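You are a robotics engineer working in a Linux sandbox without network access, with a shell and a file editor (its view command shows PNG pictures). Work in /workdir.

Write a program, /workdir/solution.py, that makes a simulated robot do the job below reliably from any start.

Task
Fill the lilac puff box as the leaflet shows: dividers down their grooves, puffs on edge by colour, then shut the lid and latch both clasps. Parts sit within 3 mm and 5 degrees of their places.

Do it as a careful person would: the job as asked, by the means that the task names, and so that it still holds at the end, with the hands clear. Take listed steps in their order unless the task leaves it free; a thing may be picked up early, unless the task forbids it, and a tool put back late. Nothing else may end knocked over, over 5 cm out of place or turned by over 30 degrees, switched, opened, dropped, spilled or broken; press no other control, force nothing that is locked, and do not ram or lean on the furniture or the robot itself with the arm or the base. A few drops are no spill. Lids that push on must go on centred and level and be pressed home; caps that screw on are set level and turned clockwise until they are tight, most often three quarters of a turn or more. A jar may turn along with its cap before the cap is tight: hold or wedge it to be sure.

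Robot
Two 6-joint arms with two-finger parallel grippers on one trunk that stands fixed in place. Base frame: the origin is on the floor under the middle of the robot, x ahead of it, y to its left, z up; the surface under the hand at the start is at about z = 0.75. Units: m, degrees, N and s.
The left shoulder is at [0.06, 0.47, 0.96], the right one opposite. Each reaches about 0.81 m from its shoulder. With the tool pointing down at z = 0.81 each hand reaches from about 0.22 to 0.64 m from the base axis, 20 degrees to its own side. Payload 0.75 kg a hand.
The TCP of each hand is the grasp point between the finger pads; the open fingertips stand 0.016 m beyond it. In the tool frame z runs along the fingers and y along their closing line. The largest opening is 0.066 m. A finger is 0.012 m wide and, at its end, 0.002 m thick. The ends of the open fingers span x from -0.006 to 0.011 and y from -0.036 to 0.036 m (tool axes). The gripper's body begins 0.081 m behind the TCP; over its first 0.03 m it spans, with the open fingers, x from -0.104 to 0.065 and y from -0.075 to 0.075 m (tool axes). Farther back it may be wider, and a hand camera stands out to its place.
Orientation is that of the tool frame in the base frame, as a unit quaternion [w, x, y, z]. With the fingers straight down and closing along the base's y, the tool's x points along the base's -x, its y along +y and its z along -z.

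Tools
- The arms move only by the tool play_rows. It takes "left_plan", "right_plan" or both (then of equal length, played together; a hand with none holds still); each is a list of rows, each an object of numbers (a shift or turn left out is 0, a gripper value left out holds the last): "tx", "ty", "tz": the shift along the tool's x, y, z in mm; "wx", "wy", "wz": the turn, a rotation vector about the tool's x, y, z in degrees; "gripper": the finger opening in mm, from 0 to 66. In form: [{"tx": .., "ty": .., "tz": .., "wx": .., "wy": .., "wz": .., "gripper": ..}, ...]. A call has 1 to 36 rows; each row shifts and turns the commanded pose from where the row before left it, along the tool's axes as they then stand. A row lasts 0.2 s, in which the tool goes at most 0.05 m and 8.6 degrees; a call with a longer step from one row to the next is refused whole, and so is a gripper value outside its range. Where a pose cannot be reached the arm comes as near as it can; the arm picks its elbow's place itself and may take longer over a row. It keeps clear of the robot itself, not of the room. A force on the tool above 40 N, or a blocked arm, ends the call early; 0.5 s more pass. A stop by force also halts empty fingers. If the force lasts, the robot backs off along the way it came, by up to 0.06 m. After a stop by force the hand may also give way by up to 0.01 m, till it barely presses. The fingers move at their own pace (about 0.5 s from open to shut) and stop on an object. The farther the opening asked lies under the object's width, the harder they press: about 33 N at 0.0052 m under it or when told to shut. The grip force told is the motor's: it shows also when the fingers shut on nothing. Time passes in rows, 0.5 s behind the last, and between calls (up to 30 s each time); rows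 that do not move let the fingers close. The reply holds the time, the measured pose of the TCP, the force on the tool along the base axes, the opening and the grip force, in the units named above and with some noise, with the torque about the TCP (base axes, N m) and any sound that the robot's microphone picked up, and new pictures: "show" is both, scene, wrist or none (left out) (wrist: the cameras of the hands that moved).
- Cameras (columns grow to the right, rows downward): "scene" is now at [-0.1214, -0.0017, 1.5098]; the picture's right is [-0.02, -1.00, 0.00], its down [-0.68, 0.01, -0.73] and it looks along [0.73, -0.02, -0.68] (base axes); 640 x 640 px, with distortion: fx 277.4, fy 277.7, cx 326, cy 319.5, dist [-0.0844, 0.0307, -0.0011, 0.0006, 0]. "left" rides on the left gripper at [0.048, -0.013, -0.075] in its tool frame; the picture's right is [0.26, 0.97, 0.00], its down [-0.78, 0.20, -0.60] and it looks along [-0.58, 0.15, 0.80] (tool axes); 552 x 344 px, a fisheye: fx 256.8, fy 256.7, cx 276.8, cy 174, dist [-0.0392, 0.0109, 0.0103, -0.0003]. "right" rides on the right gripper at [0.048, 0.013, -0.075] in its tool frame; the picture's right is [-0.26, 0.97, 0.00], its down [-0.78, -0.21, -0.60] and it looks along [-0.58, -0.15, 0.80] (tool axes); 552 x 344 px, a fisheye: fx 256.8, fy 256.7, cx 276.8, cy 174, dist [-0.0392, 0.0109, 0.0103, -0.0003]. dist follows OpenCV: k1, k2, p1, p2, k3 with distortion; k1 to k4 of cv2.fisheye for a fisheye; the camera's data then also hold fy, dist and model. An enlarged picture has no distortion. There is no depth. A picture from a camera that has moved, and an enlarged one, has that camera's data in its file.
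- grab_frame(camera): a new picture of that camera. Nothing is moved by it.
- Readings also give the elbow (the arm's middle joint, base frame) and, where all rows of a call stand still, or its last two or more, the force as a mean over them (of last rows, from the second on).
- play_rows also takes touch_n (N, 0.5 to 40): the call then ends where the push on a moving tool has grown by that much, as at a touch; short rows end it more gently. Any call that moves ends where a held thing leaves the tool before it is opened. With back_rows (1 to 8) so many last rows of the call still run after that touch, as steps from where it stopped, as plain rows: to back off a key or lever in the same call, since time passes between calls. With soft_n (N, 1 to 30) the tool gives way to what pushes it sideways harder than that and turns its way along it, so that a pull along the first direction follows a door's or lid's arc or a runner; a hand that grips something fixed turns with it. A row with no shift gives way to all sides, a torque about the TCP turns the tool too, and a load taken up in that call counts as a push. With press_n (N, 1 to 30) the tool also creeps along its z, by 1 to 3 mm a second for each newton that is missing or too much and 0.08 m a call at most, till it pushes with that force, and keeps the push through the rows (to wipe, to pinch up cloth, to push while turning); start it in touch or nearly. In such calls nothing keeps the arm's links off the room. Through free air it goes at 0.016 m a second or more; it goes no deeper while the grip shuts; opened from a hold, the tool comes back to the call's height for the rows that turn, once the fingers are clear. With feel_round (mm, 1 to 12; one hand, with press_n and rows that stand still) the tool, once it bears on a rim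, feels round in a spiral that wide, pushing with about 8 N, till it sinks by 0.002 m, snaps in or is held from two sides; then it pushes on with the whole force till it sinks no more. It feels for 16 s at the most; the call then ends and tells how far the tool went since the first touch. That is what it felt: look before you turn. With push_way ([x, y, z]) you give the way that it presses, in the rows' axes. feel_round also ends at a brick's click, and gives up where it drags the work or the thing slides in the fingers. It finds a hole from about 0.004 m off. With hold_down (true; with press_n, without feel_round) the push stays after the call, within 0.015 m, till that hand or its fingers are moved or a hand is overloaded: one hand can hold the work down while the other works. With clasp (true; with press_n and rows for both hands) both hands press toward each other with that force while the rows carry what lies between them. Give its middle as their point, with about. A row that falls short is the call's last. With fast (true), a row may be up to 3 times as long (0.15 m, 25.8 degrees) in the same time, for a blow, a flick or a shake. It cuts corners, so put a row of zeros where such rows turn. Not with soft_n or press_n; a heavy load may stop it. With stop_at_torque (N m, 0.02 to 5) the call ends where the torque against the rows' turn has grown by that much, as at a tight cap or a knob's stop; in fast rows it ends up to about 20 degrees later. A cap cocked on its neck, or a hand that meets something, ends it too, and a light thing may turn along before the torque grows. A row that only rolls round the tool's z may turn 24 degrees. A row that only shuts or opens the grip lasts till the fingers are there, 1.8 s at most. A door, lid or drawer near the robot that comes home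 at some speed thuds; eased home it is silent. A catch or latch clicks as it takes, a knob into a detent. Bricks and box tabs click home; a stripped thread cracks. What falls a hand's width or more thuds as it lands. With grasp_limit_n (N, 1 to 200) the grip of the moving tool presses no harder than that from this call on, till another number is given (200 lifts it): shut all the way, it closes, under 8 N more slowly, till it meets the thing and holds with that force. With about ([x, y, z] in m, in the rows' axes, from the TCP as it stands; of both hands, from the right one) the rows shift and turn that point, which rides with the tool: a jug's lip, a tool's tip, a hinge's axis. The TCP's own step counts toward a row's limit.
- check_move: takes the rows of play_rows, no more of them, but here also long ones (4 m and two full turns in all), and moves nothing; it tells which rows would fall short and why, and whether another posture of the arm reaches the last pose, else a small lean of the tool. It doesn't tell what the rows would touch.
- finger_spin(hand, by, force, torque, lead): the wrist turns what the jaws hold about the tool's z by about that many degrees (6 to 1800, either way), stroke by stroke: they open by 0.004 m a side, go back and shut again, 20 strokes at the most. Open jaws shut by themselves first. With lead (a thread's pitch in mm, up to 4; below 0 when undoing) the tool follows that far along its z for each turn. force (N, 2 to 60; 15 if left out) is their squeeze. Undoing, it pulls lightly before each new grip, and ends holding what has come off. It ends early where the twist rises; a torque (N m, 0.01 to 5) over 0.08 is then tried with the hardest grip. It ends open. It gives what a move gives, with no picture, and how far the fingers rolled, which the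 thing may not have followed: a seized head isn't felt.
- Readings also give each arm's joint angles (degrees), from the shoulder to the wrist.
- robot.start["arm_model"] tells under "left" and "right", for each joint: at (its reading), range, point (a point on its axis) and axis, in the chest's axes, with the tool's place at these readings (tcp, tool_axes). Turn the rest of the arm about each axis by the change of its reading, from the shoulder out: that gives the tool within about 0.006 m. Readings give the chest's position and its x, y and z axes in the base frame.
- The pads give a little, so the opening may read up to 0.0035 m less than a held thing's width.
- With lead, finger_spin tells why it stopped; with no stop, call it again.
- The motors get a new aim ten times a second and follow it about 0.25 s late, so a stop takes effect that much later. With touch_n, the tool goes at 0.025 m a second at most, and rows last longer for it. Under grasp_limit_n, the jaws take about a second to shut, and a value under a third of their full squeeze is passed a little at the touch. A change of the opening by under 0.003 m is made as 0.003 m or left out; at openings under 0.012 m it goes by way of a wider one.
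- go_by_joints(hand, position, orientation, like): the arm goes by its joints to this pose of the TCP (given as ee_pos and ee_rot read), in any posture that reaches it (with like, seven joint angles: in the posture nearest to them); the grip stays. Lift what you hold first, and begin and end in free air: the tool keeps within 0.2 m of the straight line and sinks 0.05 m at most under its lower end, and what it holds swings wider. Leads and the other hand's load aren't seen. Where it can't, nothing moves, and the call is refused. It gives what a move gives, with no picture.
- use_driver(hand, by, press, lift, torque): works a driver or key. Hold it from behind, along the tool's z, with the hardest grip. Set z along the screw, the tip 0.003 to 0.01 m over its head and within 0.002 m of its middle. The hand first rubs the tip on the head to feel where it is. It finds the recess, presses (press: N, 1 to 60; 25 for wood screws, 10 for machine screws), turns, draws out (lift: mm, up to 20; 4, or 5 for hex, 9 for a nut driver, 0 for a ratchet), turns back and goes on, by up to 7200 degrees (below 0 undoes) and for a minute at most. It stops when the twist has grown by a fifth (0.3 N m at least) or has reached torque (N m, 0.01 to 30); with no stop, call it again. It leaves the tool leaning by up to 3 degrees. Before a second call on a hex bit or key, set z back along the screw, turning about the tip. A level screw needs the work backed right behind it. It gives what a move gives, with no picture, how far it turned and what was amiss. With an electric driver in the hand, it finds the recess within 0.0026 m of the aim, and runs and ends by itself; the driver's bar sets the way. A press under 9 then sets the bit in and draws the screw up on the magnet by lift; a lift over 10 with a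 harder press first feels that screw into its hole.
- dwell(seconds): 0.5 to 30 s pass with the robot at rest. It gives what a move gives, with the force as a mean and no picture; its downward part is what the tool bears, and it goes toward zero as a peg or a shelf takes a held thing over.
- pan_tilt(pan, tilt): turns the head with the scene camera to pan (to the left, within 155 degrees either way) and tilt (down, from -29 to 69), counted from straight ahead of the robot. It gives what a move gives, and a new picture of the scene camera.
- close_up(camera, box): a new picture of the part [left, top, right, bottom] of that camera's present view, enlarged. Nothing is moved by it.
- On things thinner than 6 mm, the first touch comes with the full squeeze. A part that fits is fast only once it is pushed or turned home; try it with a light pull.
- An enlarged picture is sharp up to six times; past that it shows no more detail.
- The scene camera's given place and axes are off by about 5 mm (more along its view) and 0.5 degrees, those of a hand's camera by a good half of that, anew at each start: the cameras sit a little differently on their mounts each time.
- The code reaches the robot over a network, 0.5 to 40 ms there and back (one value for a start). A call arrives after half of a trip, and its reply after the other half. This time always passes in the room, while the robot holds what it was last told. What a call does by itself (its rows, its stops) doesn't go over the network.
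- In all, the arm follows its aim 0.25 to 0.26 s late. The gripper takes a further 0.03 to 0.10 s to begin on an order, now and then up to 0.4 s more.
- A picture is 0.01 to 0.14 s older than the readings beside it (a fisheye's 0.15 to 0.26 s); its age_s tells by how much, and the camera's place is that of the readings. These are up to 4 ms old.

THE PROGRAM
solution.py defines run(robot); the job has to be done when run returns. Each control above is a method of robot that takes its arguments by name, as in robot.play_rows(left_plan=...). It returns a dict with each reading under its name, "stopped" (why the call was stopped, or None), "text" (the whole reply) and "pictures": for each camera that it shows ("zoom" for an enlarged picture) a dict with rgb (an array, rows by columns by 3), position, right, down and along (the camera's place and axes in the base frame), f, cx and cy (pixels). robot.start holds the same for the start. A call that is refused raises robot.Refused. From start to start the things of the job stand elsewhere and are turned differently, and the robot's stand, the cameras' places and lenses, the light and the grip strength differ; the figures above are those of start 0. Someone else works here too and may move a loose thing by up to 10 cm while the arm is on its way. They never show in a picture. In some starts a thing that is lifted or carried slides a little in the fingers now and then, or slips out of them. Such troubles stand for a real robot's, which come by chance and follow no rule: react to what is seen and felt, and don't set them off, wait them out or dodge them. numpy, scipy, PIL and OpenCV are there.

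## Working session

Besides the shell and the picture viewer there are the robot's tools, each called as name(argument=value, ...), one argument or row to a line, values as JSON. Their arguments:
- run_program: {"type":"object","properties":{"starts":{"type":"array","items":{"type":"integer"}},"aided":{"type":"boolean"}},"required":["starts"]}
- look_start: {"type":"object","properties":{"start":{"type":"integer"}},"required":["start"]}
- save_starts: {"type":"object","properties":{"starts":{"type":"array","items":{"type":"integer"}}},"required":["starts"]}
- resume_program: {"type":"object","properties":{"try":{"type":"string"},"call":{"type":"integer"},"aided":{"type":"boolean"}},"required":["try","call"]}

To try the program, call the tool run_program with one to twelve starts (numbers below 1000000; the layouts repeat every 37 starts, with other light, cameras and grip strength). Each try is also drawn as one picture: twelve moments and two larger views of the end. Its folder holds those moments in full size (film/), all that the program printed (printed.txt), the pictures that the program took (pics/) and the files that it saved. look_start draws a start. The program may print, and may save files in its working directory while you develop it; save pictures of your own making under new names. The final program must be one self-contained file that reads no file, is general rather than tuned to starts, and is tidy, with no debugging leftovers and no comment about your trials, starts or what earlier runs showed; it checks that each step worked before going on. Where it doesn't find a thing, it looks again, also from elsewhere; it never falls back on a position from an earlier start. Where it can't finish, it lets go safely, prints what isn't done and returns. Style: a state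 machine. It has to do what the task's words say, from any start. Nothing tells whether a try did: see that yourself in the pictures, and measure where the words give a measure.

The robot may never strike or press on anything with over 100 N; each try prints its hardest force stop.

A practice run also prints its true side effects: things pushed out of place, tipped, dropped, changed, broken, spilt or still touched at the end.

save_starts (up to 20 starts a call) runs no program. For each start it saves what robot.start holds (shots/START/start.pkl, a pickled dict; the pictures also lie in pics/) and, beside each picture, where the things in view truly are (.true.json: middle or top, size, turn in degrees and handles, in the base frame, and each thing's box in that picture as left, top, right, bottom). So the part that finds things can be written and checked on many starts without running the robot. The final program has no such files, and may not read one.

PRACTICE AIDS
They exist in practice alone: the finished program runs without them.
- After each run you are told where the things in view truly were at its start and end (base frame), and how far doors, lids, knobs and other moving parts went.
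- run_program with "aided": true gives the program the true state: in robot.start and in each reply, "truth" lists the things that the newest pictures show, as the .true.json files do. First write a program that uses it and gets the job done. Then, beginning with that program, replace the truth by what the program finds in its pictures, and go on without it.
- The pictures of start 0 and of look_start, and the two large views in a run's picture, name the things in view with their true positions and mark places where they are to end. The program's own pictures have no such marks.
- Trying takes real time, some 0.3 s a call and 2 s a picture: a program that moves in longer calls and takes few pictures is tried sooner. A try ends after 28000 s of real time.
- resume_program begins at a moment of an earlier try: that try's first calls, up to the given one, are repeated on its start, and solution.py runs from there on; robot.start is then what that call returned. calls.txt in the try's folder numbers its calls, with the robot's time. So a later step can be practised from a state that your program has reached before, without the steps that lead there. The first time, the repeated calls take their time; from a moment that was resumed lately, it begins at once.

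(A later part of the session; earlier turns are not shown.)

```bash
cd /workdir && sed -n 262,470p src/job.py
```

```text
        def cost(way):
            free = min([0.07] + [apart(above(way, 0) @ arm.held, stray.place) for stray in self.strays])
            return arm.strain(above(way, 0.015), above(way, 0.08)) - free + 1e-5 * abs(way[1]) + (way[0] in stand.full)

        way = min(product(range(len(stand.slots)), (0, -FACET, FACET) if isinstance(arm.part, Puff) else (0,)), key=cost)
        self.approach(stand, lambda: above(way, 0.08))
        arm.glide(above(way, 0.015))
        arm.settle(above(way, 0.015), 0.0015, 2)
        arm.release(min(arm.width + 0.016, 0.066))
        return arm.tool @ arm.held

    # ------------------------------------------------------------ states: dividers

    def groove(self, k):
        return self.box.pose @ shift(0, GROOVES[k], SEAT_HEIGHT)

    def divider_grip(self, arm, source, k):
        """The least effort of moving a divider into a groove, with its tilt and how far off the middle it grips."""
        return min((effort(arm, tilt, source @ shift(-back), self.groove(k) @ shift(-back), liked=12) + 250 * back, tilt, back)
                   for tilt in TILTS for back in (0, 0.015))

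    def fetch_divider(self):
        """Fills the grooves from the right; one that the left arm can't reach well is served by way of a nearer one."""
        box, rack = self.box, self.rack
        k = max(set(range(len(GROOVES))) - box.dividers)
        if box.name not in self.left.offsets:
            self.use(self.left)
            self.overlook(box)
        slot = max(rack.full)

        def cost(j):
            onward = 1 + self.divider_grip(self.right, self.groove(j), k)[0] if j < k else 0
            return onward + (j not in box.dividers) * (1 + self.divider_grip(self.left, rack.pose @ shift(*rack.slots[slot]), j)[0])

        j = min(range(k, -1, -1), key=cost)
        if j in box.dividers:
            self.use(self.right)
            self.pull_divider(box, shift(0, GROOVES[j], SEAT_HEIGHT), k)
            box.dividers.discard(j)
        else:
            self.use(self.left)
            self.pull_divider(rack, shift(*rack.slots[slot]), j)
            rack.full.discard(slot)
        return self.seat_divider

    def pull_divider(self, thing, slot, k):
        arm, self.goal = self.arm, k
        tilt, back = self.divider_grip(arm, thing.pose @ slot, k)[1:]

        def above(height):
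            return hand_at(thing.pose @ slot @ shift(-back, 0, DIVIDER_GRIP + height), tilt)

        arm.grip(0.016)
        self.approach(thing, lambda: above(0.08))
        arm.glide(above(0.032), step=0.02)
        self.look(thing)
        arm.settle(above(0.032), 0.002)
        arm.glide(above(0.0))
        arm.settle(above(0.0), 0.0012)
        if not arm.take(Divider(), thing.pose @ slot):
            arm.grip(0.016)
            raise Trouble('the fingers shut on no divider in the %s' % thing.name)

    def carry_divider(self):
        """One that is held askew, or by an arm that reaches no free groove well, goes to the other hand."""
        arm, tips = self.arm, inv(self.arm.held) @ TIP @ DOWN
        strains = {k: arm.strain(*(self.groove(k) @ shift(z=z) @ inv(arm.held) for z in (0, 0.08)))
                   for k in range(len(GROOVES)) if k not in self.box.dividers}
        self.goal = min(strains, key=lambda k: (strains[k], -k))
        tilt = -np.degrees(np.arctan2(tips[0, 2], tips[2, 2]))
        upright = not arm.by_rim and -12 < tilt < 50 and abs(tips[0, 3]) < 0.026 and 0 < tips[2, 3] < 0.02
        log('    carry', arm.name, fmt(tips), strains)
        return self.seat_divider if upright and strains[self.goal] < 0.012 else self.pass_divider

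    def seat_divider(self):
        """The near corner dips in first and draws the box along, so that the far one clears the far rim."""
        arm, box, k = self.use(self.arm), self.box, self.goal
        self.spend('setting in divider %d' % k, 8)

        def corner_at(x, z, dip=0):
            corner = box.pose @ shift(x, GROOVES[k], z) @ turn('y', -dip)
            return corner @ shift(Divider.half[0], 0, Divider.half[2]) @ inv(arm.held)

        self.approach(box, lambda: corner_at(-0.042, 0.082, 7))
        arm.glide(corner_at(-0.0425, 0.063, 7))
        self.look(box, 0.7)
        arm.settle(corner_at(-0.0425, 0.063, 7), 0.0009)
        arm.glide(corner_at(-0.0448, 0.056, 7), corner_at(-0.0492, 0.0505, 7), step=0.003)
        arm.settle(corner_at(-0.0494, 0.0505, 7), 0.0018, 2)
        log('    drawn', fmt(inv(corner_at(-0.0494, 0.0505, 7) @ arm.held) @ arm.tool @ arm.held))
        arm.glide(corner_at(-0.0494, 0.045, 2.5), step=0.003)
        self.look(box, 0.7, needed=False)
        ends = apply(inv(self.groove(k)) @ arm.tool @ arm.held, corners_of((-0.045, 0.045), (0,), (-Divider.half[2],)))
        log('    ends', ends.ravel() * 1000)
        if arm.trust > 0.38 and np.all(np.abs(ends[:, :2]) < (0.0477, 0.0033)) and ends[:, 2].max() < 0.054 - SEAT_HEIGHT:
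            for goal in (corner_at(-0.0463, 0.031), corner_at(-0.0452, 0.008)):
                arm.glide(goal, step=0.008)
                log('    depth', fmt(inv(goal @ arm.held) @ arm.tool @ arm.held))
                if arm.short_of(goal) > 0.009:
                    break
            else:
                arm.release(0.012)
                return self.check_divider
        arm.rise(CRUISE)
        return self.seat_divider

    def check_divider(self):
        arm, box, k = self.arm, self.box, self.goal
        box.dividers.add(k)
        arm.rise(0.085)
        arm.glide(pose(p=0.06 * SIDE[arm.name] * box.pose[:3, 1]) @ arm.tool, step=0.02)
        offset = box.divider_offset(self.look(box), arm.tool @ arm.mount, k)
        log('    seated', k, offset)
        if offset is None or offset > 0.0034:
            box.dividers.discard(k)
            raise Strayed(Divider(), self.groove(k), 'does not show in its groove')
        return self.choose

    def make_room(self):
        """Slides the box a little by its middle divider, if its clasps lie too near the robot for a hand to get at."""
        box, k = self.box, len(GROOVES) // 2
        self.attempts['room'] += 1

        def cost(B):
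            latches = [latching(self.arms, shift(-0.005) @ B, j)[0] for j in range(len(CLASPS))]
            return max(latches) + 6 * (B is not box.pose) + 50 * np.linalg.norm((B - box.pose)[:3, 3])

        goal = min([box.pose] + [shift(d) @ box.home for d in (0.02, 0.03, 0.04)], key=cost)
        if goal is box.pose:
            return self.choose
        log('ROOM', fmt(inv(box.pose) @ goal), cost(box.pose), cost(goal))
        arm = self.use(easiest(self.arms, self.groove(k), goal)[0])
        self.pull_divider(box, shift(0, GROOVES[k], SEAT_HEIGHT), k)
        arm.glide(shift(z=0.002) @ goal @ inv(box.pose) @ arm.tool, step=0.004)
        moved = arm.tool @ arm.held @ shift(0, -GROOVES[k])
        box.pose = flat_pose(*moved[:2, 3], TABLE, yaw_of(moved))
        arm.release(0.012)
        return self.check_divider

    # ------------------------------------------------------------ states: puffs

    def place(self, k):
        """Where a puff shows to the hands' cameras when it stands in its place."""
        return self.box.pose @ shift(-SEEN_NEARER, 0.995 * PLACES[k][1], SEAT_HEIGHT)

    def placer(self, k):
        """The arm that sets a puff in; the right one spares the hand-over."""
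        costs = {arm: min(effort(arm, tilt, self.place(k)) for tilt in TILTS) for arm in self.arms}
        return self.right if costs[self.right] < costs[self.left] + 3.6 else self.left

    def free_places(self, colour=None):
        """The free places, of one colour if asked, in the order in which they are filled."""
        free = [k for k in range(len(PLACES)) if k not in self.box.puffs and colour in (None, PLACES[k][0])]
        return sorted(free, key=lambda k: (k // 2, k % 2 != (self.placer(k | 1) is self.left)))

    def known_puffs(self):
        """The colours and poses of the puffs that stand in the tray or in the box, or wait their turn beside them."""
        tray = self.tray
        known = [(tray.colours and tray.colours[j], tray.pose @ shift(*tray.slots[j])) for j in tray.full]
        known += [(stray.part.colour, stray.place) for stray in self.strays[1:] if stray.laid]
        return known + [(PLACES[k][0], self.place(k) @ T) for k, T in self.box.puffs.items()]

    def doubt_puffs(self, place, reach):
        self.doubts |= {k for k in self.box.puffs if apart(self.place(k), place) < reach}

    def fetch_puff(self):
        """Takes a puff so turned in the fingers that it will come down on a flat of its rim."""
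        arm, tray = self.use(self.right), self.tray
        arm.grip(0.028)
        if not tray.colours:
            self.overlook(tray)
        k = self.free_places()[0]
        slot = min(j for j in tray.full if tray.colours[j] == PLACES[k][0])
        puff, placer = Puff(PLACES[k][0]), self.placer(k)
        direct = placer is arm
        lag = -off_flat(TRAY_RIBBON - (0 if direct else MEETING_TILTS[0] - MEETING_TILTS[1] - 3.5))

        def place():
            return tray.pose @ shift(*tray.slots[slot])

        ways = [(later + lag + n * FACET, later) for later in range(0, 45, 2) for n in (-2, -1, 0, 1)]
        tilt, later = min((way for way in ways if -10 < way[0] < 45),
                          key=lambda way: effort(arm, way[0], place()) + 2 * effort(placer, way[1], self.place(k)))
        turned = turn('y', later * direct - tilt)

        def above(P, height):
            return shift(z=height) @ pinch(P @ turned, later * direct)

        self.approach(tray, lambda: above(place(), 0.07))
        arm.glide(above(place(), 0.025), step=0.02)
        view = self.look(tray)
        seen = arm.spot(puff, [place()], view, SEATED)
        if seen is None:
            tray.full.discard(slot)
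            raise Strayed(puff, place(), 'does not show in its slot')
        P = pose(place()[:3, :3], seen[:3, 3])
        arm.glide(above(P, 0.0))
        arm.settle(above(P, 0.0), 0.0015)
        tray.full.discard(slot)
        if not arm.take(puff, P @ turned):
            arm.grip(0.028)
            raise Strayed(puff, place(), 'was missed by the fingers')
        self.goal, puff.placer, puff.tilt = k, placer.name, later
        puff.drift = (0.0001 if direct else 0.0006, -0.0004 * SIDE[placer.name])
        return self.carry_puff

    def carry_puff(self):
        """A puff goes in only where nothing can be in its way."""
        arm, partner = self.arm, self.box.puffs.get(self.goal ^ 1, np.eye(4))
```

```bash
cd /workdir && sed -n 470,680p src/job.py
```

```text
        arm, partner = self.arm, self.box.puffs.get(self.goal ^ 1, np.eye(4))
        if arm.by_rim:
            return self.pass_puff
        if not all(stray.laid for stray in self.strays):
            return self.lay_aside
        if self.doubts:
            return self.check_puffs
        if partner[1, 3] * (-1) ** self.goal > 0.0025 or partner[1, 1] < np.cos(np.radians(7)):
            return self.lay_aside
        return self.seat_puff if arm.part.placer == arm.name else self.pass_puff

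    def seat_puff(self):
        arm, puff = self.use(self.arm), self.arm.part

        def above(height):
            return self.place(self.goal) @ shift(z=height) @ inv(arm.held)

        view = self.approach(self.box, lambda: above(0.075))
        if arm.trust < 1 or (inv(arm.held) @ TIP)[2, 3] < 0.008:
            return self.lay_aside
        ribbon = puff.ribbon(view, inv(arm.mount) @ arm.held)
        log('    ribbon', ribbon)
        if ribbon is not None:
            arm.held = arm.held @ turn('y', off_flat(ribbon))
            if arm.strain(above(0.06)) > 0.009:
                arm.held = arm.held @ turn('y', FACET)
        arm.glide(above(0.06), step=0.02)
        arm.glide(above(0.03))
        return self.drop_puff

    def drop_puff(self):
        """Lets go with the fingertips level with the dividers' tops."""
        arm, k, drift = self.arm, self.goal, self.arm.part.drift

        def goal():
            tips = apply(inv(arm.held) @ TIP, [(-0.005, 0, 0), (0.005, 0, 0)])[:, 2].min()
            drop = np.clip(RIM_HEIGHT - 0.002 - SEAT_HEIGHT - tips, 0.003, 0.013)
            return self.place(k) @ shift(-drift[0], -drift[1], drop) @ inv(arm.held)

        self.look(self.box, needed=False)
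        arm.glide(goal())
        for _ in range(4):
            if arm.short_of(goal()) > 0.008:
                break
            arm.settle(goal(), 0.0008)
            arm.ease(STILL)
            self.look(self.box, needed=False)
            if arm.off_by(goal()) < 0.0011:
                break
        if np.linalg.norm((arm.tool @ arm.held - goal() @ arm.held)[:3, 3]) > 0.005:
            self.doubt_puffs(self.place(k), 0.02)
            return self.lay_aside
        log('AT', arm.name, k, fmt(inv(self.place(k)) @ arm.tool @ arm.held))
        self.box.puffs[k] = np.eye(4)
        self.doubts.add(k)
        arm.release(0.017)
        arm.rise(0.09)
        arm.wait(1.5)
        self.measure_puffs(k, self.look(self.box))
        return self.choose

    def check_puffs(self):
        """Looks at puffs that may have moved; a hand that holds another one keeps it out of the view."""
        k = min(self.doubts)
        arm, tilt = easiest(self.arms, self.place(k))
        beside = shift(y=0.035 * SIDE[arm.name] * bool(self.use(arm).part))
        if not arm.part:
            arm.grip(0.03)
        self.measure_puffs(k, self.approach(self.box, lambda: hand_at(raised(self.place(k) @ beside, CRUISE), tilt)))
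        return self.choose

    def measure_puffs(self, k, view):
        """Notes how the puffs of a compartment stand to their places; one that isn't there has strayed."""
        puffs = self.box.puffs
        for j in {k, k ^ 1} & set(puffs):
            puff, guesses = Puff(PLACES[j][0]), [puffs.pop(j)] + [shift(x) for x in (-0.011, 0.011, -0.02, 0.02)]
            seen = self.arm.spot(puff, [self.place(j) @ guess for guess in guesses], view, SEATED)
            self.doubts.discard(j)
            if seen is None:
                self.strays.append(Strayed(puff, self.place(j) @ guesses[0], 'does not show in its place'))
            else:
                off = inv(self.place(j)) @ seen
                puffs[j] = shift(SIGHT_SLOPE * off[2, 3], 0, -off[2, 3]) @ off
            log('SEEN', self.arm.name, j, seen is not None and fmt(puffs[j]))

    def misplaced(self):
        """The puffs to set again; with each time that one was, it may come nearer to the leaflet's limit."""
        return [k for k, T in self.box.puffs.items() if T[1, 1] < np.cos(np.radians(3.8))
                or np.linalg.norm(T[:2, 3]) > min(PUFF_TOLERANCE + 0.0002 * self.attempts['setting puff %d' % k], 0.0027)]

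    def lift_misplaced(self):
        """Takes a puff again by its faces; it stands on a flat now, and so it will come down as it is held."""
        box, k = self.box, self.misplaced()[0]
        self.spend('setting puff %d' % k, 10)
        arm, tilt = easiest([self.placer(k)], self.place(k))
        puff, P, side = Puff(PLACES[k][0]), box.puffs[k], (-1) ** k
        top = P[1, 3] + PUFF_GRIP * P[1, 2]
        log('CORRECT', k, fmt(P))

        def above(height, room):
            """The grip, kept off the divider by some room."""
            return self.place(k) @ pinch(shift(P[0, 3], side * min(side * top, -room), height), tilt)

        self.use(arm).grip(0.0175)
        if (arm.tool @ TIP)[2, 3] > TABLE + 0.1 or apart(arm.tool @ TIP, self.place(k)) > 0.03:
            self.approach(box, lambda: above(0.07, 0))
        arm.glide(above(0.014, 0.0003))
        self.look(box, needed=False)
        arm.settle(above(0.014, 0.0003), 0.0008)
        self.doubt_puffs(self.place(k), 0.02)
        arm.glide(above(0.009, 0.0003), above(0.001, 0.0015), step=0.003)
        arm.settle(above(0.001, 0.0015), 0.0015, 2)
        log('    down', fmt(inv(self.place(k)) @ arm.tool @ TIP @ DOWN))
        del box.puffs[k]
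        self.doubts.discard(k)
        blocked = (inv(self.place(k)) @ arm.tool @ TIP)[2, 3] > PUFF_GRIP + 0.004
        if blocked or not arm.take(puff, self.place(k) @ shift(P[0, 3]), LONE_PUFF):
            self.attempts['no room for puff %d' % k] += 1
            arm.grip(0.0175)
            raise Strayed(puff, self.place(k) @ P, 'leaves the fingers no room')
        self.goal, puff.placer, puff.tilt, puff.drift = k, arm.name, tilt, (0, 0)
        arm.glide(shift(z=0.012) @ arm.tool)
        return self.drop_puff

    # ------------------------------------------------------------ states: from hand to hand

    def meeting(self, giver, taker, tilt):
        """The tool pose in which a part is offered, and in the part's frame: its frame in the other hand, and that hand."""
        side, ways = SIDE[taker.name], []
        if isinstance(giver.part, Puff) and not giver.by_rim:
            place = flat_pose(0.3, 0.06 * side, 0.98, 35 * side)
            offer = pinch(place @ turn('y', -MEETING_TILTS[0]), 0)
            spin = pose((inv(offer @ giver.held) @ place @ turn('y', tilt - MEETING_TILTS[1]))[:3, :3])
            return offer, spin, pinch(spin, tilt)
        for u in RANDOM.uniform(-1, 1, (12000, 8)):
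            spin, grip = giver.part.regrip(u, tilt)
            take = hand_at(flat_pose(0.36 + 0.06 * u[3], 0.1 * u[4], 1.0, 90 * u[5]) @ turn('x', 80 * u[6]), 60 * u[7])
            offer = take @ inv(giver.held @ grip)
            giving, taking = offer[:3, 2], take[:3, 2]
            if giving[1] * side > 0.3 and giving[2] < 0.1 and taking @ (0, side, 1) < -0.7 and giving @ taking < 0.1:
                strain = giver.strain(offer, offer @ shift(z=-0.05)) + taker.strain(take, take @ shift(z=-0.1))
                strain += max(0.014 - hands_apart(giver.held @ grip, giver.width), 0)
                rolls = sum(abs(inverse(arm.name, T)[5]) for arm, T in ((giver, offer), (taker, take)))
                ways.append((1000 * strain + rolls + 12 * max(giving @ taking, -0.5) + taking @ offer[:3, 0], offer, spin, grip))
        if not ways:
            raise Stuck('the hands find no way to meet')
        return min(ways, key=lambda way: way[0])[1:]

    def present(self, giver, taker, offer):
        """Holds a part out to the other hand; returns where it is."""
        taker.rise(CRUISE)
        taker.grip(0.03)
        taker.travel(shift(0.3, 0.25 * SIDE[taker.name], 1.04) @ DOWN)
        giver.travel(offer)
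        return giver.tool @ giver.held

    def swap(self, giver, taker, part, place):
        """One hand shuts on a part, and then the other lets go and draws back."""
        opening = 0.066 if giver.by_rim else 0.03
        if not taker.take(part, place):
            raise Trouble('the fingers shut on no %s in the hand-over' % part.name)
        giver.grip(opening)
        if giver.width < opening - 0.008:
            giver.grip(0.0)
            taker.release(0.03)
            raise Trouble('the fingers of one hand lie over those of the other')
        self.arm, giver.part = taker, None
        giver.travel(giver.tool @ shift(z=-0.05), shift(0.3, 0.4 * SIDE[giver.name], 1.0) @ DOWN)
        taker.inspect(taker.picture())

    def pass_puff(self):
        """A puff that has slid so far that the hands would get in each other's way is laid aside instead."""
        giver, taker, puff = self.arm, self.other(self.arm), self.arm.part
        self.spend('handing over a puff', 40)
        giver.rise(CRUISE)
        giver.inspect(giver.picture())
        offer, spin, grip = self.meeting(giver, taker, puff.tilt * (puff.placer == taker.name))
        if not giver.by_rim and (giver.trust < 0.5 or hands_apart(giver.held @ grip, giver.width) < 0.013):
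            return self.lay_aside
        P = self.present(giver, taker, offer)
        puff.covering = (giver.held @ form(puff, np.zeros(7)), giver.width) if giver.by_rim else None
        taker.travel(P @ grip @ shift(z=-0.1), P @ grip @ shift(z=-0.05))
        for short, wide in ((0.015, OFFERED_ANYHOW if giver.by_rim else OFFERED), (0.0, None)):
            P = taker.spot(puff, [P], taker.picture(), LOOSE, wide)
            if P is None:
                raise Trouble('the offered puff does not show')
            taker.glide(P @ grip @ shift(z=-short))
        taker.settle(P @ grip, 0.0015)
        self.swap(giver, taker, puff, P @ spin)
        return self.carry_puff

    def pass_divider(self):
        """The taking hand looks at it from aside first, where a face of it shows."""
        giver, taker = self.arm, self.other(self.arm)
        self.spend('handing over a divider', 10)
        giver.rise(CRUISE)
        offer, spin, grip = self.meeting(giver, taker, 14)
        beside = max((grip @ shift(0, y, -0.05) for y in (-0.05, 0.05)), key=lambda T: hands_apart(giver.held @ T, giver.width))
        P = self.present(giver, taker, offer)
        taker.travel(P @ grip @ shift(z=-0.1), P @ beside)
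        P = LooseDivider().in_the_air(taker.picture_of(P, 0.7), P)
        if P is None:
            raise Trouble('the offered divider does not show')
        log('    offered', fmt(inv(giver.tool @ giver.held) @ P))
        taker.glide(P @ grip @ shift(z=-0.035), P @ grip)
        taker.settle(P @ grip, 0.001)
        self.swap(giver, taker, Divider(), P @ spin)
        return self.carry_divider

    # ------------------------------------------------------------ states: parts that have strayed
```

```bash
cd /workdir && cat src/arm.py
```

```text
# ---------------------------------------------------------------- one arm

STILL = {'tx': 0.0}
RIM_SQUEEZE = 8
EDGE_SQUEEZE = 14


class Trouble(Exception):
    """A step did not work out; the text says what was seen."""


class OutOfReach(Trouble):
    """A move was not begun, because the joints don't allow it."""


class Strayed(Trouble):
    """A part is not where it should be; place is where it was last known, or where it was laid on purpose."""

    def __init__(self, part, place, how, laid=False):
        super().__init__('the %s %s' % (part.name, how))
        self.part, self.place, self.laid, self.searched = part, place, laid, []


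def quaternion_pose(position, q):
    return pose(Rot.from_quat([q[1], q[2], q[3], q[0]]).as_matrix(), position)


def row_of(move):
    values = np.r_[1000 * move[:3, 3], np.degrees(to_vec(move)[3:])]
    return dict(zip(('tx', 'ty', 'tz', 'wx', 'wy', 'wz'), map(float, values)))


def nominal_mount(name):
    s = SIDE[name]
    along = unit([-0.5768, 0.1527 * s, 0.8025])
    right = unit([0.2562 * s, 0.9666, 0.0])
    right = unit(right - along * (right @ along))
    return pose(np.column_stack([right, np.cross(along, right), along]), [0.0483, -0.0128 * s, -0.0742])


def lead(q, sense):
    """How far the command has to lie ahead of joints that move in the given sense, for weight and friction."""
    load = 1.6 * (UPPER_ARM[0] * np.cos(q[1]) + UPPER_ARM[1] * np.sin(q[1])) + FOREARM * np.sin(q[1] + q[2]) - 0.4
    sag = np.array([0, -0.8 - 1.7 * load, -0.5, 0, -0.05, 0])
    return np.radians(sag + sense * np.array([0.25, 0.53 + load, 0.37, 0.11, 0.08, 0.24]))


def with_lead(goal, start):
    return goal + lead(goal, np.clip((goal - start) / np.radians(0.06), -1, 1))


class Arm:
    """Keeps the commanded joints and the calibration of one arm."""

    def __init__(self, robot, name):
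        self.robot, self.name = robot, name
        self.mount = nominal_mount(name)
        self.base, self.offset, self.offsets, self.clicks = np.eye(4), np.zeros(6), {}, 0
        self.cast = self.part = self.held = None
        self.by_rim, self.trust = False, 0.0
        self.lens = View(robot.start['pictures'][name])
        self.read(robot.start)
        self.lose_track()

    def lose_track(self):
        self.command = self.q + lead(self.q, 0)
        self.unsure = np.full(6, np.radians(1.0) ** 2)

    def keep_track(self, start, last):
        """Corrects the reckoned command by where the joints have come to rest; last began the move's final leg."""
        moved = self.q - last
        stuck = np.abs(moved) < np.radians(0.2)
        ahead = np.clip(self.command - self.q, lead(self.q, -1), lead(self.q, 1))
        ahead = np.where(stuck, ahead, lead(self.q, np.sign(moved)))
        self.unsure += np.radians(0.03) ** 2 + (0.004 * np.abs(self.q - start).max()) ** 2
        gain = self.unsure / (self.unsure + np.radians(np.where(stuck, 0.3, 0.17)) ** 2)
        self.command = self.command + gain * (self.q + ahead - self.command)
        self.unsure *= 1 - gain * ~stuck

    def read(self, reply):
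        n = self.name
        self.reply = reply
        self.clicks += 'click' in str(reply.get('heard'))
        self.width, self.squeeze = reply[n + '_gripper_width'], reply[n + '_gripper_force']
        self.force = np.array(reply.get(n + '_mean force', reply[n + '_force']), float)
        q = np.radians(np.array(reply[n + '_joint angles'], float)[[0, 1, 3, 4, 5, 6]])
        q[[0, 3, 5]] *= -SIDE[n]
        turned = quaternion_pose((0, 0, 0), reply[n + '_ee_rot'])

        def misfit(q):
            T = forward(n, q)
            elbow = shoulder(n) + rot('z', np.degrees(q[0])) @ rot('y', np.degrees(q[1])) @ [UPPER_ARM[0], 0, UPPER_ARM[1]]
            return np.r_[T[:3, 3] - reply[n + '_ee_pos'], elbow - reply[n + '_elbow'], 0.05 * to_vec(inv(turned) @ T)[3:]]

        r, J = slopes(misfit, q)
        self.q = q - np.linalg.solve(J.T @ J + 0.06 ** 2 * np.eye(6), J.T @ r)

    @property
    def tool(self):
        """Where the tool truly is, as far as the pictures have shown."""
        return self.tool_at(self.q)

    def tool_at(self, q):
        return self.base @ forward(self.name, q + self.offset)

    def reach(self, T):
        return wrist_reach(self.name, inv(self.base) @ T)

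    def strain(self, *poses):
        return max(strain_of(self.name, inv(self.base) @ T) for T in poses)

    def joints_for(self, T):
        q = inverse(self.name, inv(self.base) @ T)
        if self.reach(T) > 0.603 or np.any(q < JOINT_LOW) or np.any(q > JOINT_HIGH):
            raise OutOfReach('the %s arm cannot reach %s' % (self.name, T[:3, 3].round(3)))
        return q - self.offset

    def rows_to(self, joints, step, spin=6.0):
        """Rows that lead the command through the given joint angles."""
        rows, q0 = [], self.command
        for q1 in joints:
            n = 1
            while True:
                path = [forward(self.name, q0 + (q1 - q0) * k / n) for k in range(n + 1)]
                moves = np.array([to_vec(inv(a) @ b) for a, b in zip(path, path[1:])])
                excess = max(np.linalg.norm(moves[:, :3], axis=1).max() / step,
                             np.degrees(np.linalg.norm(moves[:, 3:], axis=1).max()) / spin)
                if excess <= 1:
                    break
                n = max(n + 1, int(n * excess))
            rows += [row_of(from_vec(move)) for move in moves]
            q0 = q1
        return rows

    def send(self, rows, **options):
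        """Plays rows; a stop or an emptied grip is a trouble."""
        self.read(self.robot.play_rows(**{self.name + '_plan': rows}, **options))
        stopped = self.reply['stopped']
        if stopped:
            self.recover()
        self.check_hold()
        if stopped:
            raise Trouble('the %s arm was stopped: %s' % (self.name, stopped))

    def wait(self, seconds):
        self.read(self.robot.dwell(seconds=seconds))

    def recover(self):
        self.wait(0.5)
        self.lose_track()

    def check_hold(self):
        if self.part and self.width < (WIDE if self.by_rim else self.part.thinnest):
            part, self.part = self.part, None
            raise Strayed(part, self.tool @ self.held, 'has left the fingers')

    def play(self, path, step, spin):
        """Leads the joints along a path that begins where they are."""
        commands = [with_lead(path[1], path[0]) - path[1] + path[0]] + [with_lead(b, a) for a, b in zip(path, path[1:])]
        rows = self.rows_to(commands, step, spin) + [STILL] * 2
        for k in range(0, len(rows), 36):
            self.send(rows[k:k + 36])
        if np.abs(self.q - path[-1]).max() > np.radians(15):
            raise Trouble('the %s arm has not followed its path' % self.name)
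        self.command = commands[-1]
        self.keep_track(path[0], path[-2])

    def travel(self, *poses):
        """A quick move by the joints through free air, with its middle lifted where it would sag."""
        path = [self.q]
        for goal in map(self.joints_for, poses):
            first, middle, last = (self.tool_at(q) @ TIP for q in (path[-1], (path[-1] + goal) / 2, goal))
            sag = min(first[2, 3], last[2, 3]) - middle[2, 3]
            if sag > 0.005:
                with suppress(OutOfReach):
                    path.append(self.joints_for(shift(z=sag) @ middle @ inv(TIP)))
            path.append(goal)
        self.play(path, 0.04, 8.0)

    def glide(self, *goals, step=0.01):
        """A slow move in straight lines."""
        path, start = [self.q], self.tool
        for goal in goals:
            way = to_vec(inv(start) @ goal)
            count = int(np.ceil(max(np.linalg.norm(way[:3]) / 0.025, np.linalg.norm(way[3:]) / 0.1, 1e-3)))
            path += [self.joints_for(start @ from_vec(way * k / count)) for k in range(1, count + 1)]
            start = goal
        self.play(path, step, 4.0)

    def withdraw(self, goal):
        """Goes straight toward a goal, as far as the arm can."""
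        try:
            self.glide(goal, step=0.02)
        except OutOfReach:
            self.send([row_of(pose(p=(inv(self.tool) @ goal)[:3, 3] / 10))] * 10 + [STILL] * 2)
            self.lose_track()

    def rise(self, height):
        """Takes the fingertips straight up to a height over the table, drawing in where the reach ends."""
        goal = shift(z=TABLE + height - (self.tool @ TIP)[2, 3]) @ self.tool
        if goal[2, 3] > self.tool[2, 3] + 0.005:
            while self.reach(goal) > 0.597:
                goal = pose(p=0.002 * unit(shoulder(self.name) - goal[:3, 3])) @ goal
            self.withdraw(goal)

    def off_by(self, goal):
        """How far the fingertips, or the part that they hold, are from a goal; height counts less."""
        point = self.held if self.part else TIP
        way = ((self.tool @ point)[:3, 3] - (goal @ point)[:3, 3]) * [1, 1, 0.4]
        return float(np.hypot(np.linalg.norm(way), 0.03 * np.linalg.norm(to_vec(inv(self.tool) @ goal)[3:])))

    def settle(self, goal, within, tries=4):
        """Closes in on a goal, unless something holds the hand back."""
        for _ in range(tries):
            before = self.off_by(goal)
            if before > within:
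                self.glide(goal)
            if self.off_by(goal) > max(0.003, 0.8 * before):
                break

    def short_of(self, goal):
        """How far the fingertips have stayed behind a goal, along their own way."""
        return float((inv(self.tool @ TIP) @ goal @ TIP)[2, 3])

    def ease(self, *rows, **options):
        """Takes the strain off the joints, so that they stay at rest through the rows that follow."""
        eased = self.q + lead(self.q, 0)
        self.send(self.rows_to([eased], 0.04, 8.0) + list(rows), **options)
        self.command = eased

    def grip(self, opening, **options):
        self.ease({'gripper': 1000.0 * opening}, **options)

    def take(self, part, place, thickest=None):
        """Shuts the fingers on the faces of a part that stands at a place; tells whether they hold it, and it alone."""
        thickest = thickest or part.thickest
        self.grip(0.0, grasp_limit_n=200)
        if self.width > thickest:
            self.wait(0.5)
        if part.thinnest <= self.width <= thickest:
            held = inv(self.tool) @ place
            self.part, self.by_rim = part, False
            self.held = pose(rot('y', np.degrees(np.arctan2(held[0, 2], held[2, 2]))), held[:3, 3] * [1, 0, 1])
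            if isinstance(part, Puff):
                part.narrow, part.squash, part.covering = 1.0, self.width / (2 * PUFF_SHAPE[2]), None
        return self.part is not None

    def take_by_rim(self, part, place):
        """Shuts the fingers lightly across a puff; its held frame then has x along their closing line."""
        self.grip(0.0, grasp_limit_n=RIM_SQUEEZE)
        self.wait(1.5)
        if WIDE < self.width < 0.057:
            held = inv(self.tool) @ place
            axis = unit(held[:3, 1] * [1, 0, 1])
            self.part, self.by_rim = part, True
            self.held = pose(np.column_stack([(0, 1, 0), axis, np.cross((0, 1, 0), axis)]), held[:3, 3] * [1, 0, 1])
            part.narrow = min((self.width + 0.002) / (2 * PUFF_RADIUS), 1.0)
        return self.part is not None

    def take_by_edges(self, part, place):
        """Shuts the fingers across a lying plate while their tips bear on what it lies on."""
        self.glide(self.tool @ shift(z=0.008), step=0.003)
        self.send([{'gripper': 0.0}, STILL], grasp_limit_n=EDGE_SQUEEZE)
        self.wait(1.5)
        if 0.05 < self.width < 0.057:
            self.part, self.by_rim, self.held = part, True, inv(self.tool) @ place
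            self.held[1, 3] = 0
        return self.part is not None

    def release(self, opening):
        self.part = None
        self.grip(opening)

    def picture(self, half=0.95, down=-0.55, right=0.0):
        """An undistorted picture round a direction of the hand's camera."""
        ends = self.lens.pixels([[right - half, down, 1], [right + half, down, 1]])
        row = np.clip(ends[:, 1].mean(), 8, self.lens.h - 8)
        box = [max(ends[0, 0], 0), row - 6, min(ends[1, 0], self.lens.w), row + 6]
        reply = self.robot.close_up(camera=self.name, box=[int(round(v)) for v in box])
        return View(reply['pictures']['zoom'], self.cast)

    def picture_of(self, T, half):
        x, y, z = (inv(self.tool @ self.mount) @ T)[:3, 3]
        way = np.clip(np.array([y, x]) / max(z, 0.03), -1.2, 1.2)
        aim = np.clip(way, -0.7, 0.7)
        view = self.picture(half + np.abs(way - aim).max(), *aim)
        view.T = self.tool @ self.mount
        return view

    def calibrate(self, view):
        """Finds the camera's place on the hand from the fingertips' outline."""
        def edges(view, T, reach):
            return find_steps(view, -view.grey, T, finger_lines(inv(T)[:3, 3], self.width), reach, 0.08)

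        nominal = nominal_mount(self.name)
        fit = Fit(view, edges, lambda x: inv(nominal @ from_vec(x)), np.repeat([0.003, 0.005], 3), 24)
        if fit.share > 0.7:
            self.mount = inv(fit.T)
        return fit.share > 0.7

    def head_for(self, thing):
        """Takes up the joint errors that were last seen at a thing."""
        self.offset = self.offsets.get(thing.name, self.offset)

    def locate(self, thing, view, wide=False):
        """Fits a thing on the table and this arm's joint errors to a picture; tells whether it fitted.
        The errors turn the hand by some degrees, but hardly shift it: at first sight the base takes up that shift."""
        def base(x):
            return self.base if self.offsets else pose(p=(self.tool - self.tool_at(self.q + x[:6]))[:3, 3] * [1, 1, 0])

        def place(x):
            return inv(base(x) @ forward(self.name, self.q + self.offset + x[:6]) @ self.mount) @ thing.pose @ planar(x[6:])

        doubt = (0.15, 0.5) if thing.name in self.offsets else (0.3, 1.2) if self.offsets else (0.3, 3.0)
        sigma = np.r_[np.radians(np.repeat(doubt, 3)), (0.012, 0.012, 0.04) if wide else (0.003, 0.003, 0.01)]
        starts = [None] + [search(view, thing, place, sigma, 4000)[0] for _ in range(2 * wide)]
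        fit = max((Fit(view, thing.edges, place, sigma, np.ceil((0.13 if wide else 0.08) * view.f[0]), start) for start in starts),
                  key=lambda fit: fit.share * min(fit.count, 40))
        if fit.share < (0.45 if wide else 0.38) or fit.count < (40 if wide else 20):
            return False
        if self.cast is None:
            self.cast = view.white
        self.base = base(fit.x)
        self.offset = self.offsets[thing.name] = self.offset + fit.x[:6]
        thing.pose, thing.seen = thing.pose @ planar(fit.x[6:]), True
        if isinstance(thing, Box):
            view.box = fit.T
        return True

    def inspect(self, view):
        """Fits the pose of the held part to a picture; trust is then 1, or else the share of it that showed as expected."""
        part, self.trust = self.part, 0.0
        pads = pose(p=inv(self.held)[:3, 3] * [1, 0, 1]) @ shift(z=-0.009)
        for scale, share in ((1, 0.6), (3.5, 0.66)):
            fit = Fit(view, part.edges, lambda x: inv(self.mount) @ self.held @ pads @ form(part, x) @ inv(pads),
                      part.play * scale, np.ceil(0.04 * scale * view.f[0]))
            self.trust = self.trust or fit.share * min(fit.count / 16, 1)
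            if fit.share >= share and fit.count >= 15:
                self.held = self.held @ pads @ from_vec(fit.x) @ inv(pads)
                part.play, self.trust = part.later_play, 1.0
                break

    def spot(self, part, guesses, view, sigma, wide=None):
        """The pose of a part that fits a picture best, sought near some guesses, or as wide round them; or None."""
        seen = inv(self.tool @ self.mount)
        if wide is not None:
            guesses = roam(view, seen, part, guesses, wide)
        best, most = None, 0.45
        for guess in guesses:
            fit = Fit(view, part.edges, lambda x: seen @ guess @ form(part, x), sigma,
                      np.ceil(2.5 * sigma[:3].max() / max((seen @ guess)[2, 3], 0.05) * view.f[0] + 3))
            if fit.share > most and fit.count >= 15:
                best, most = guess @ from_vec(fit.x), fit.share
        return best
```

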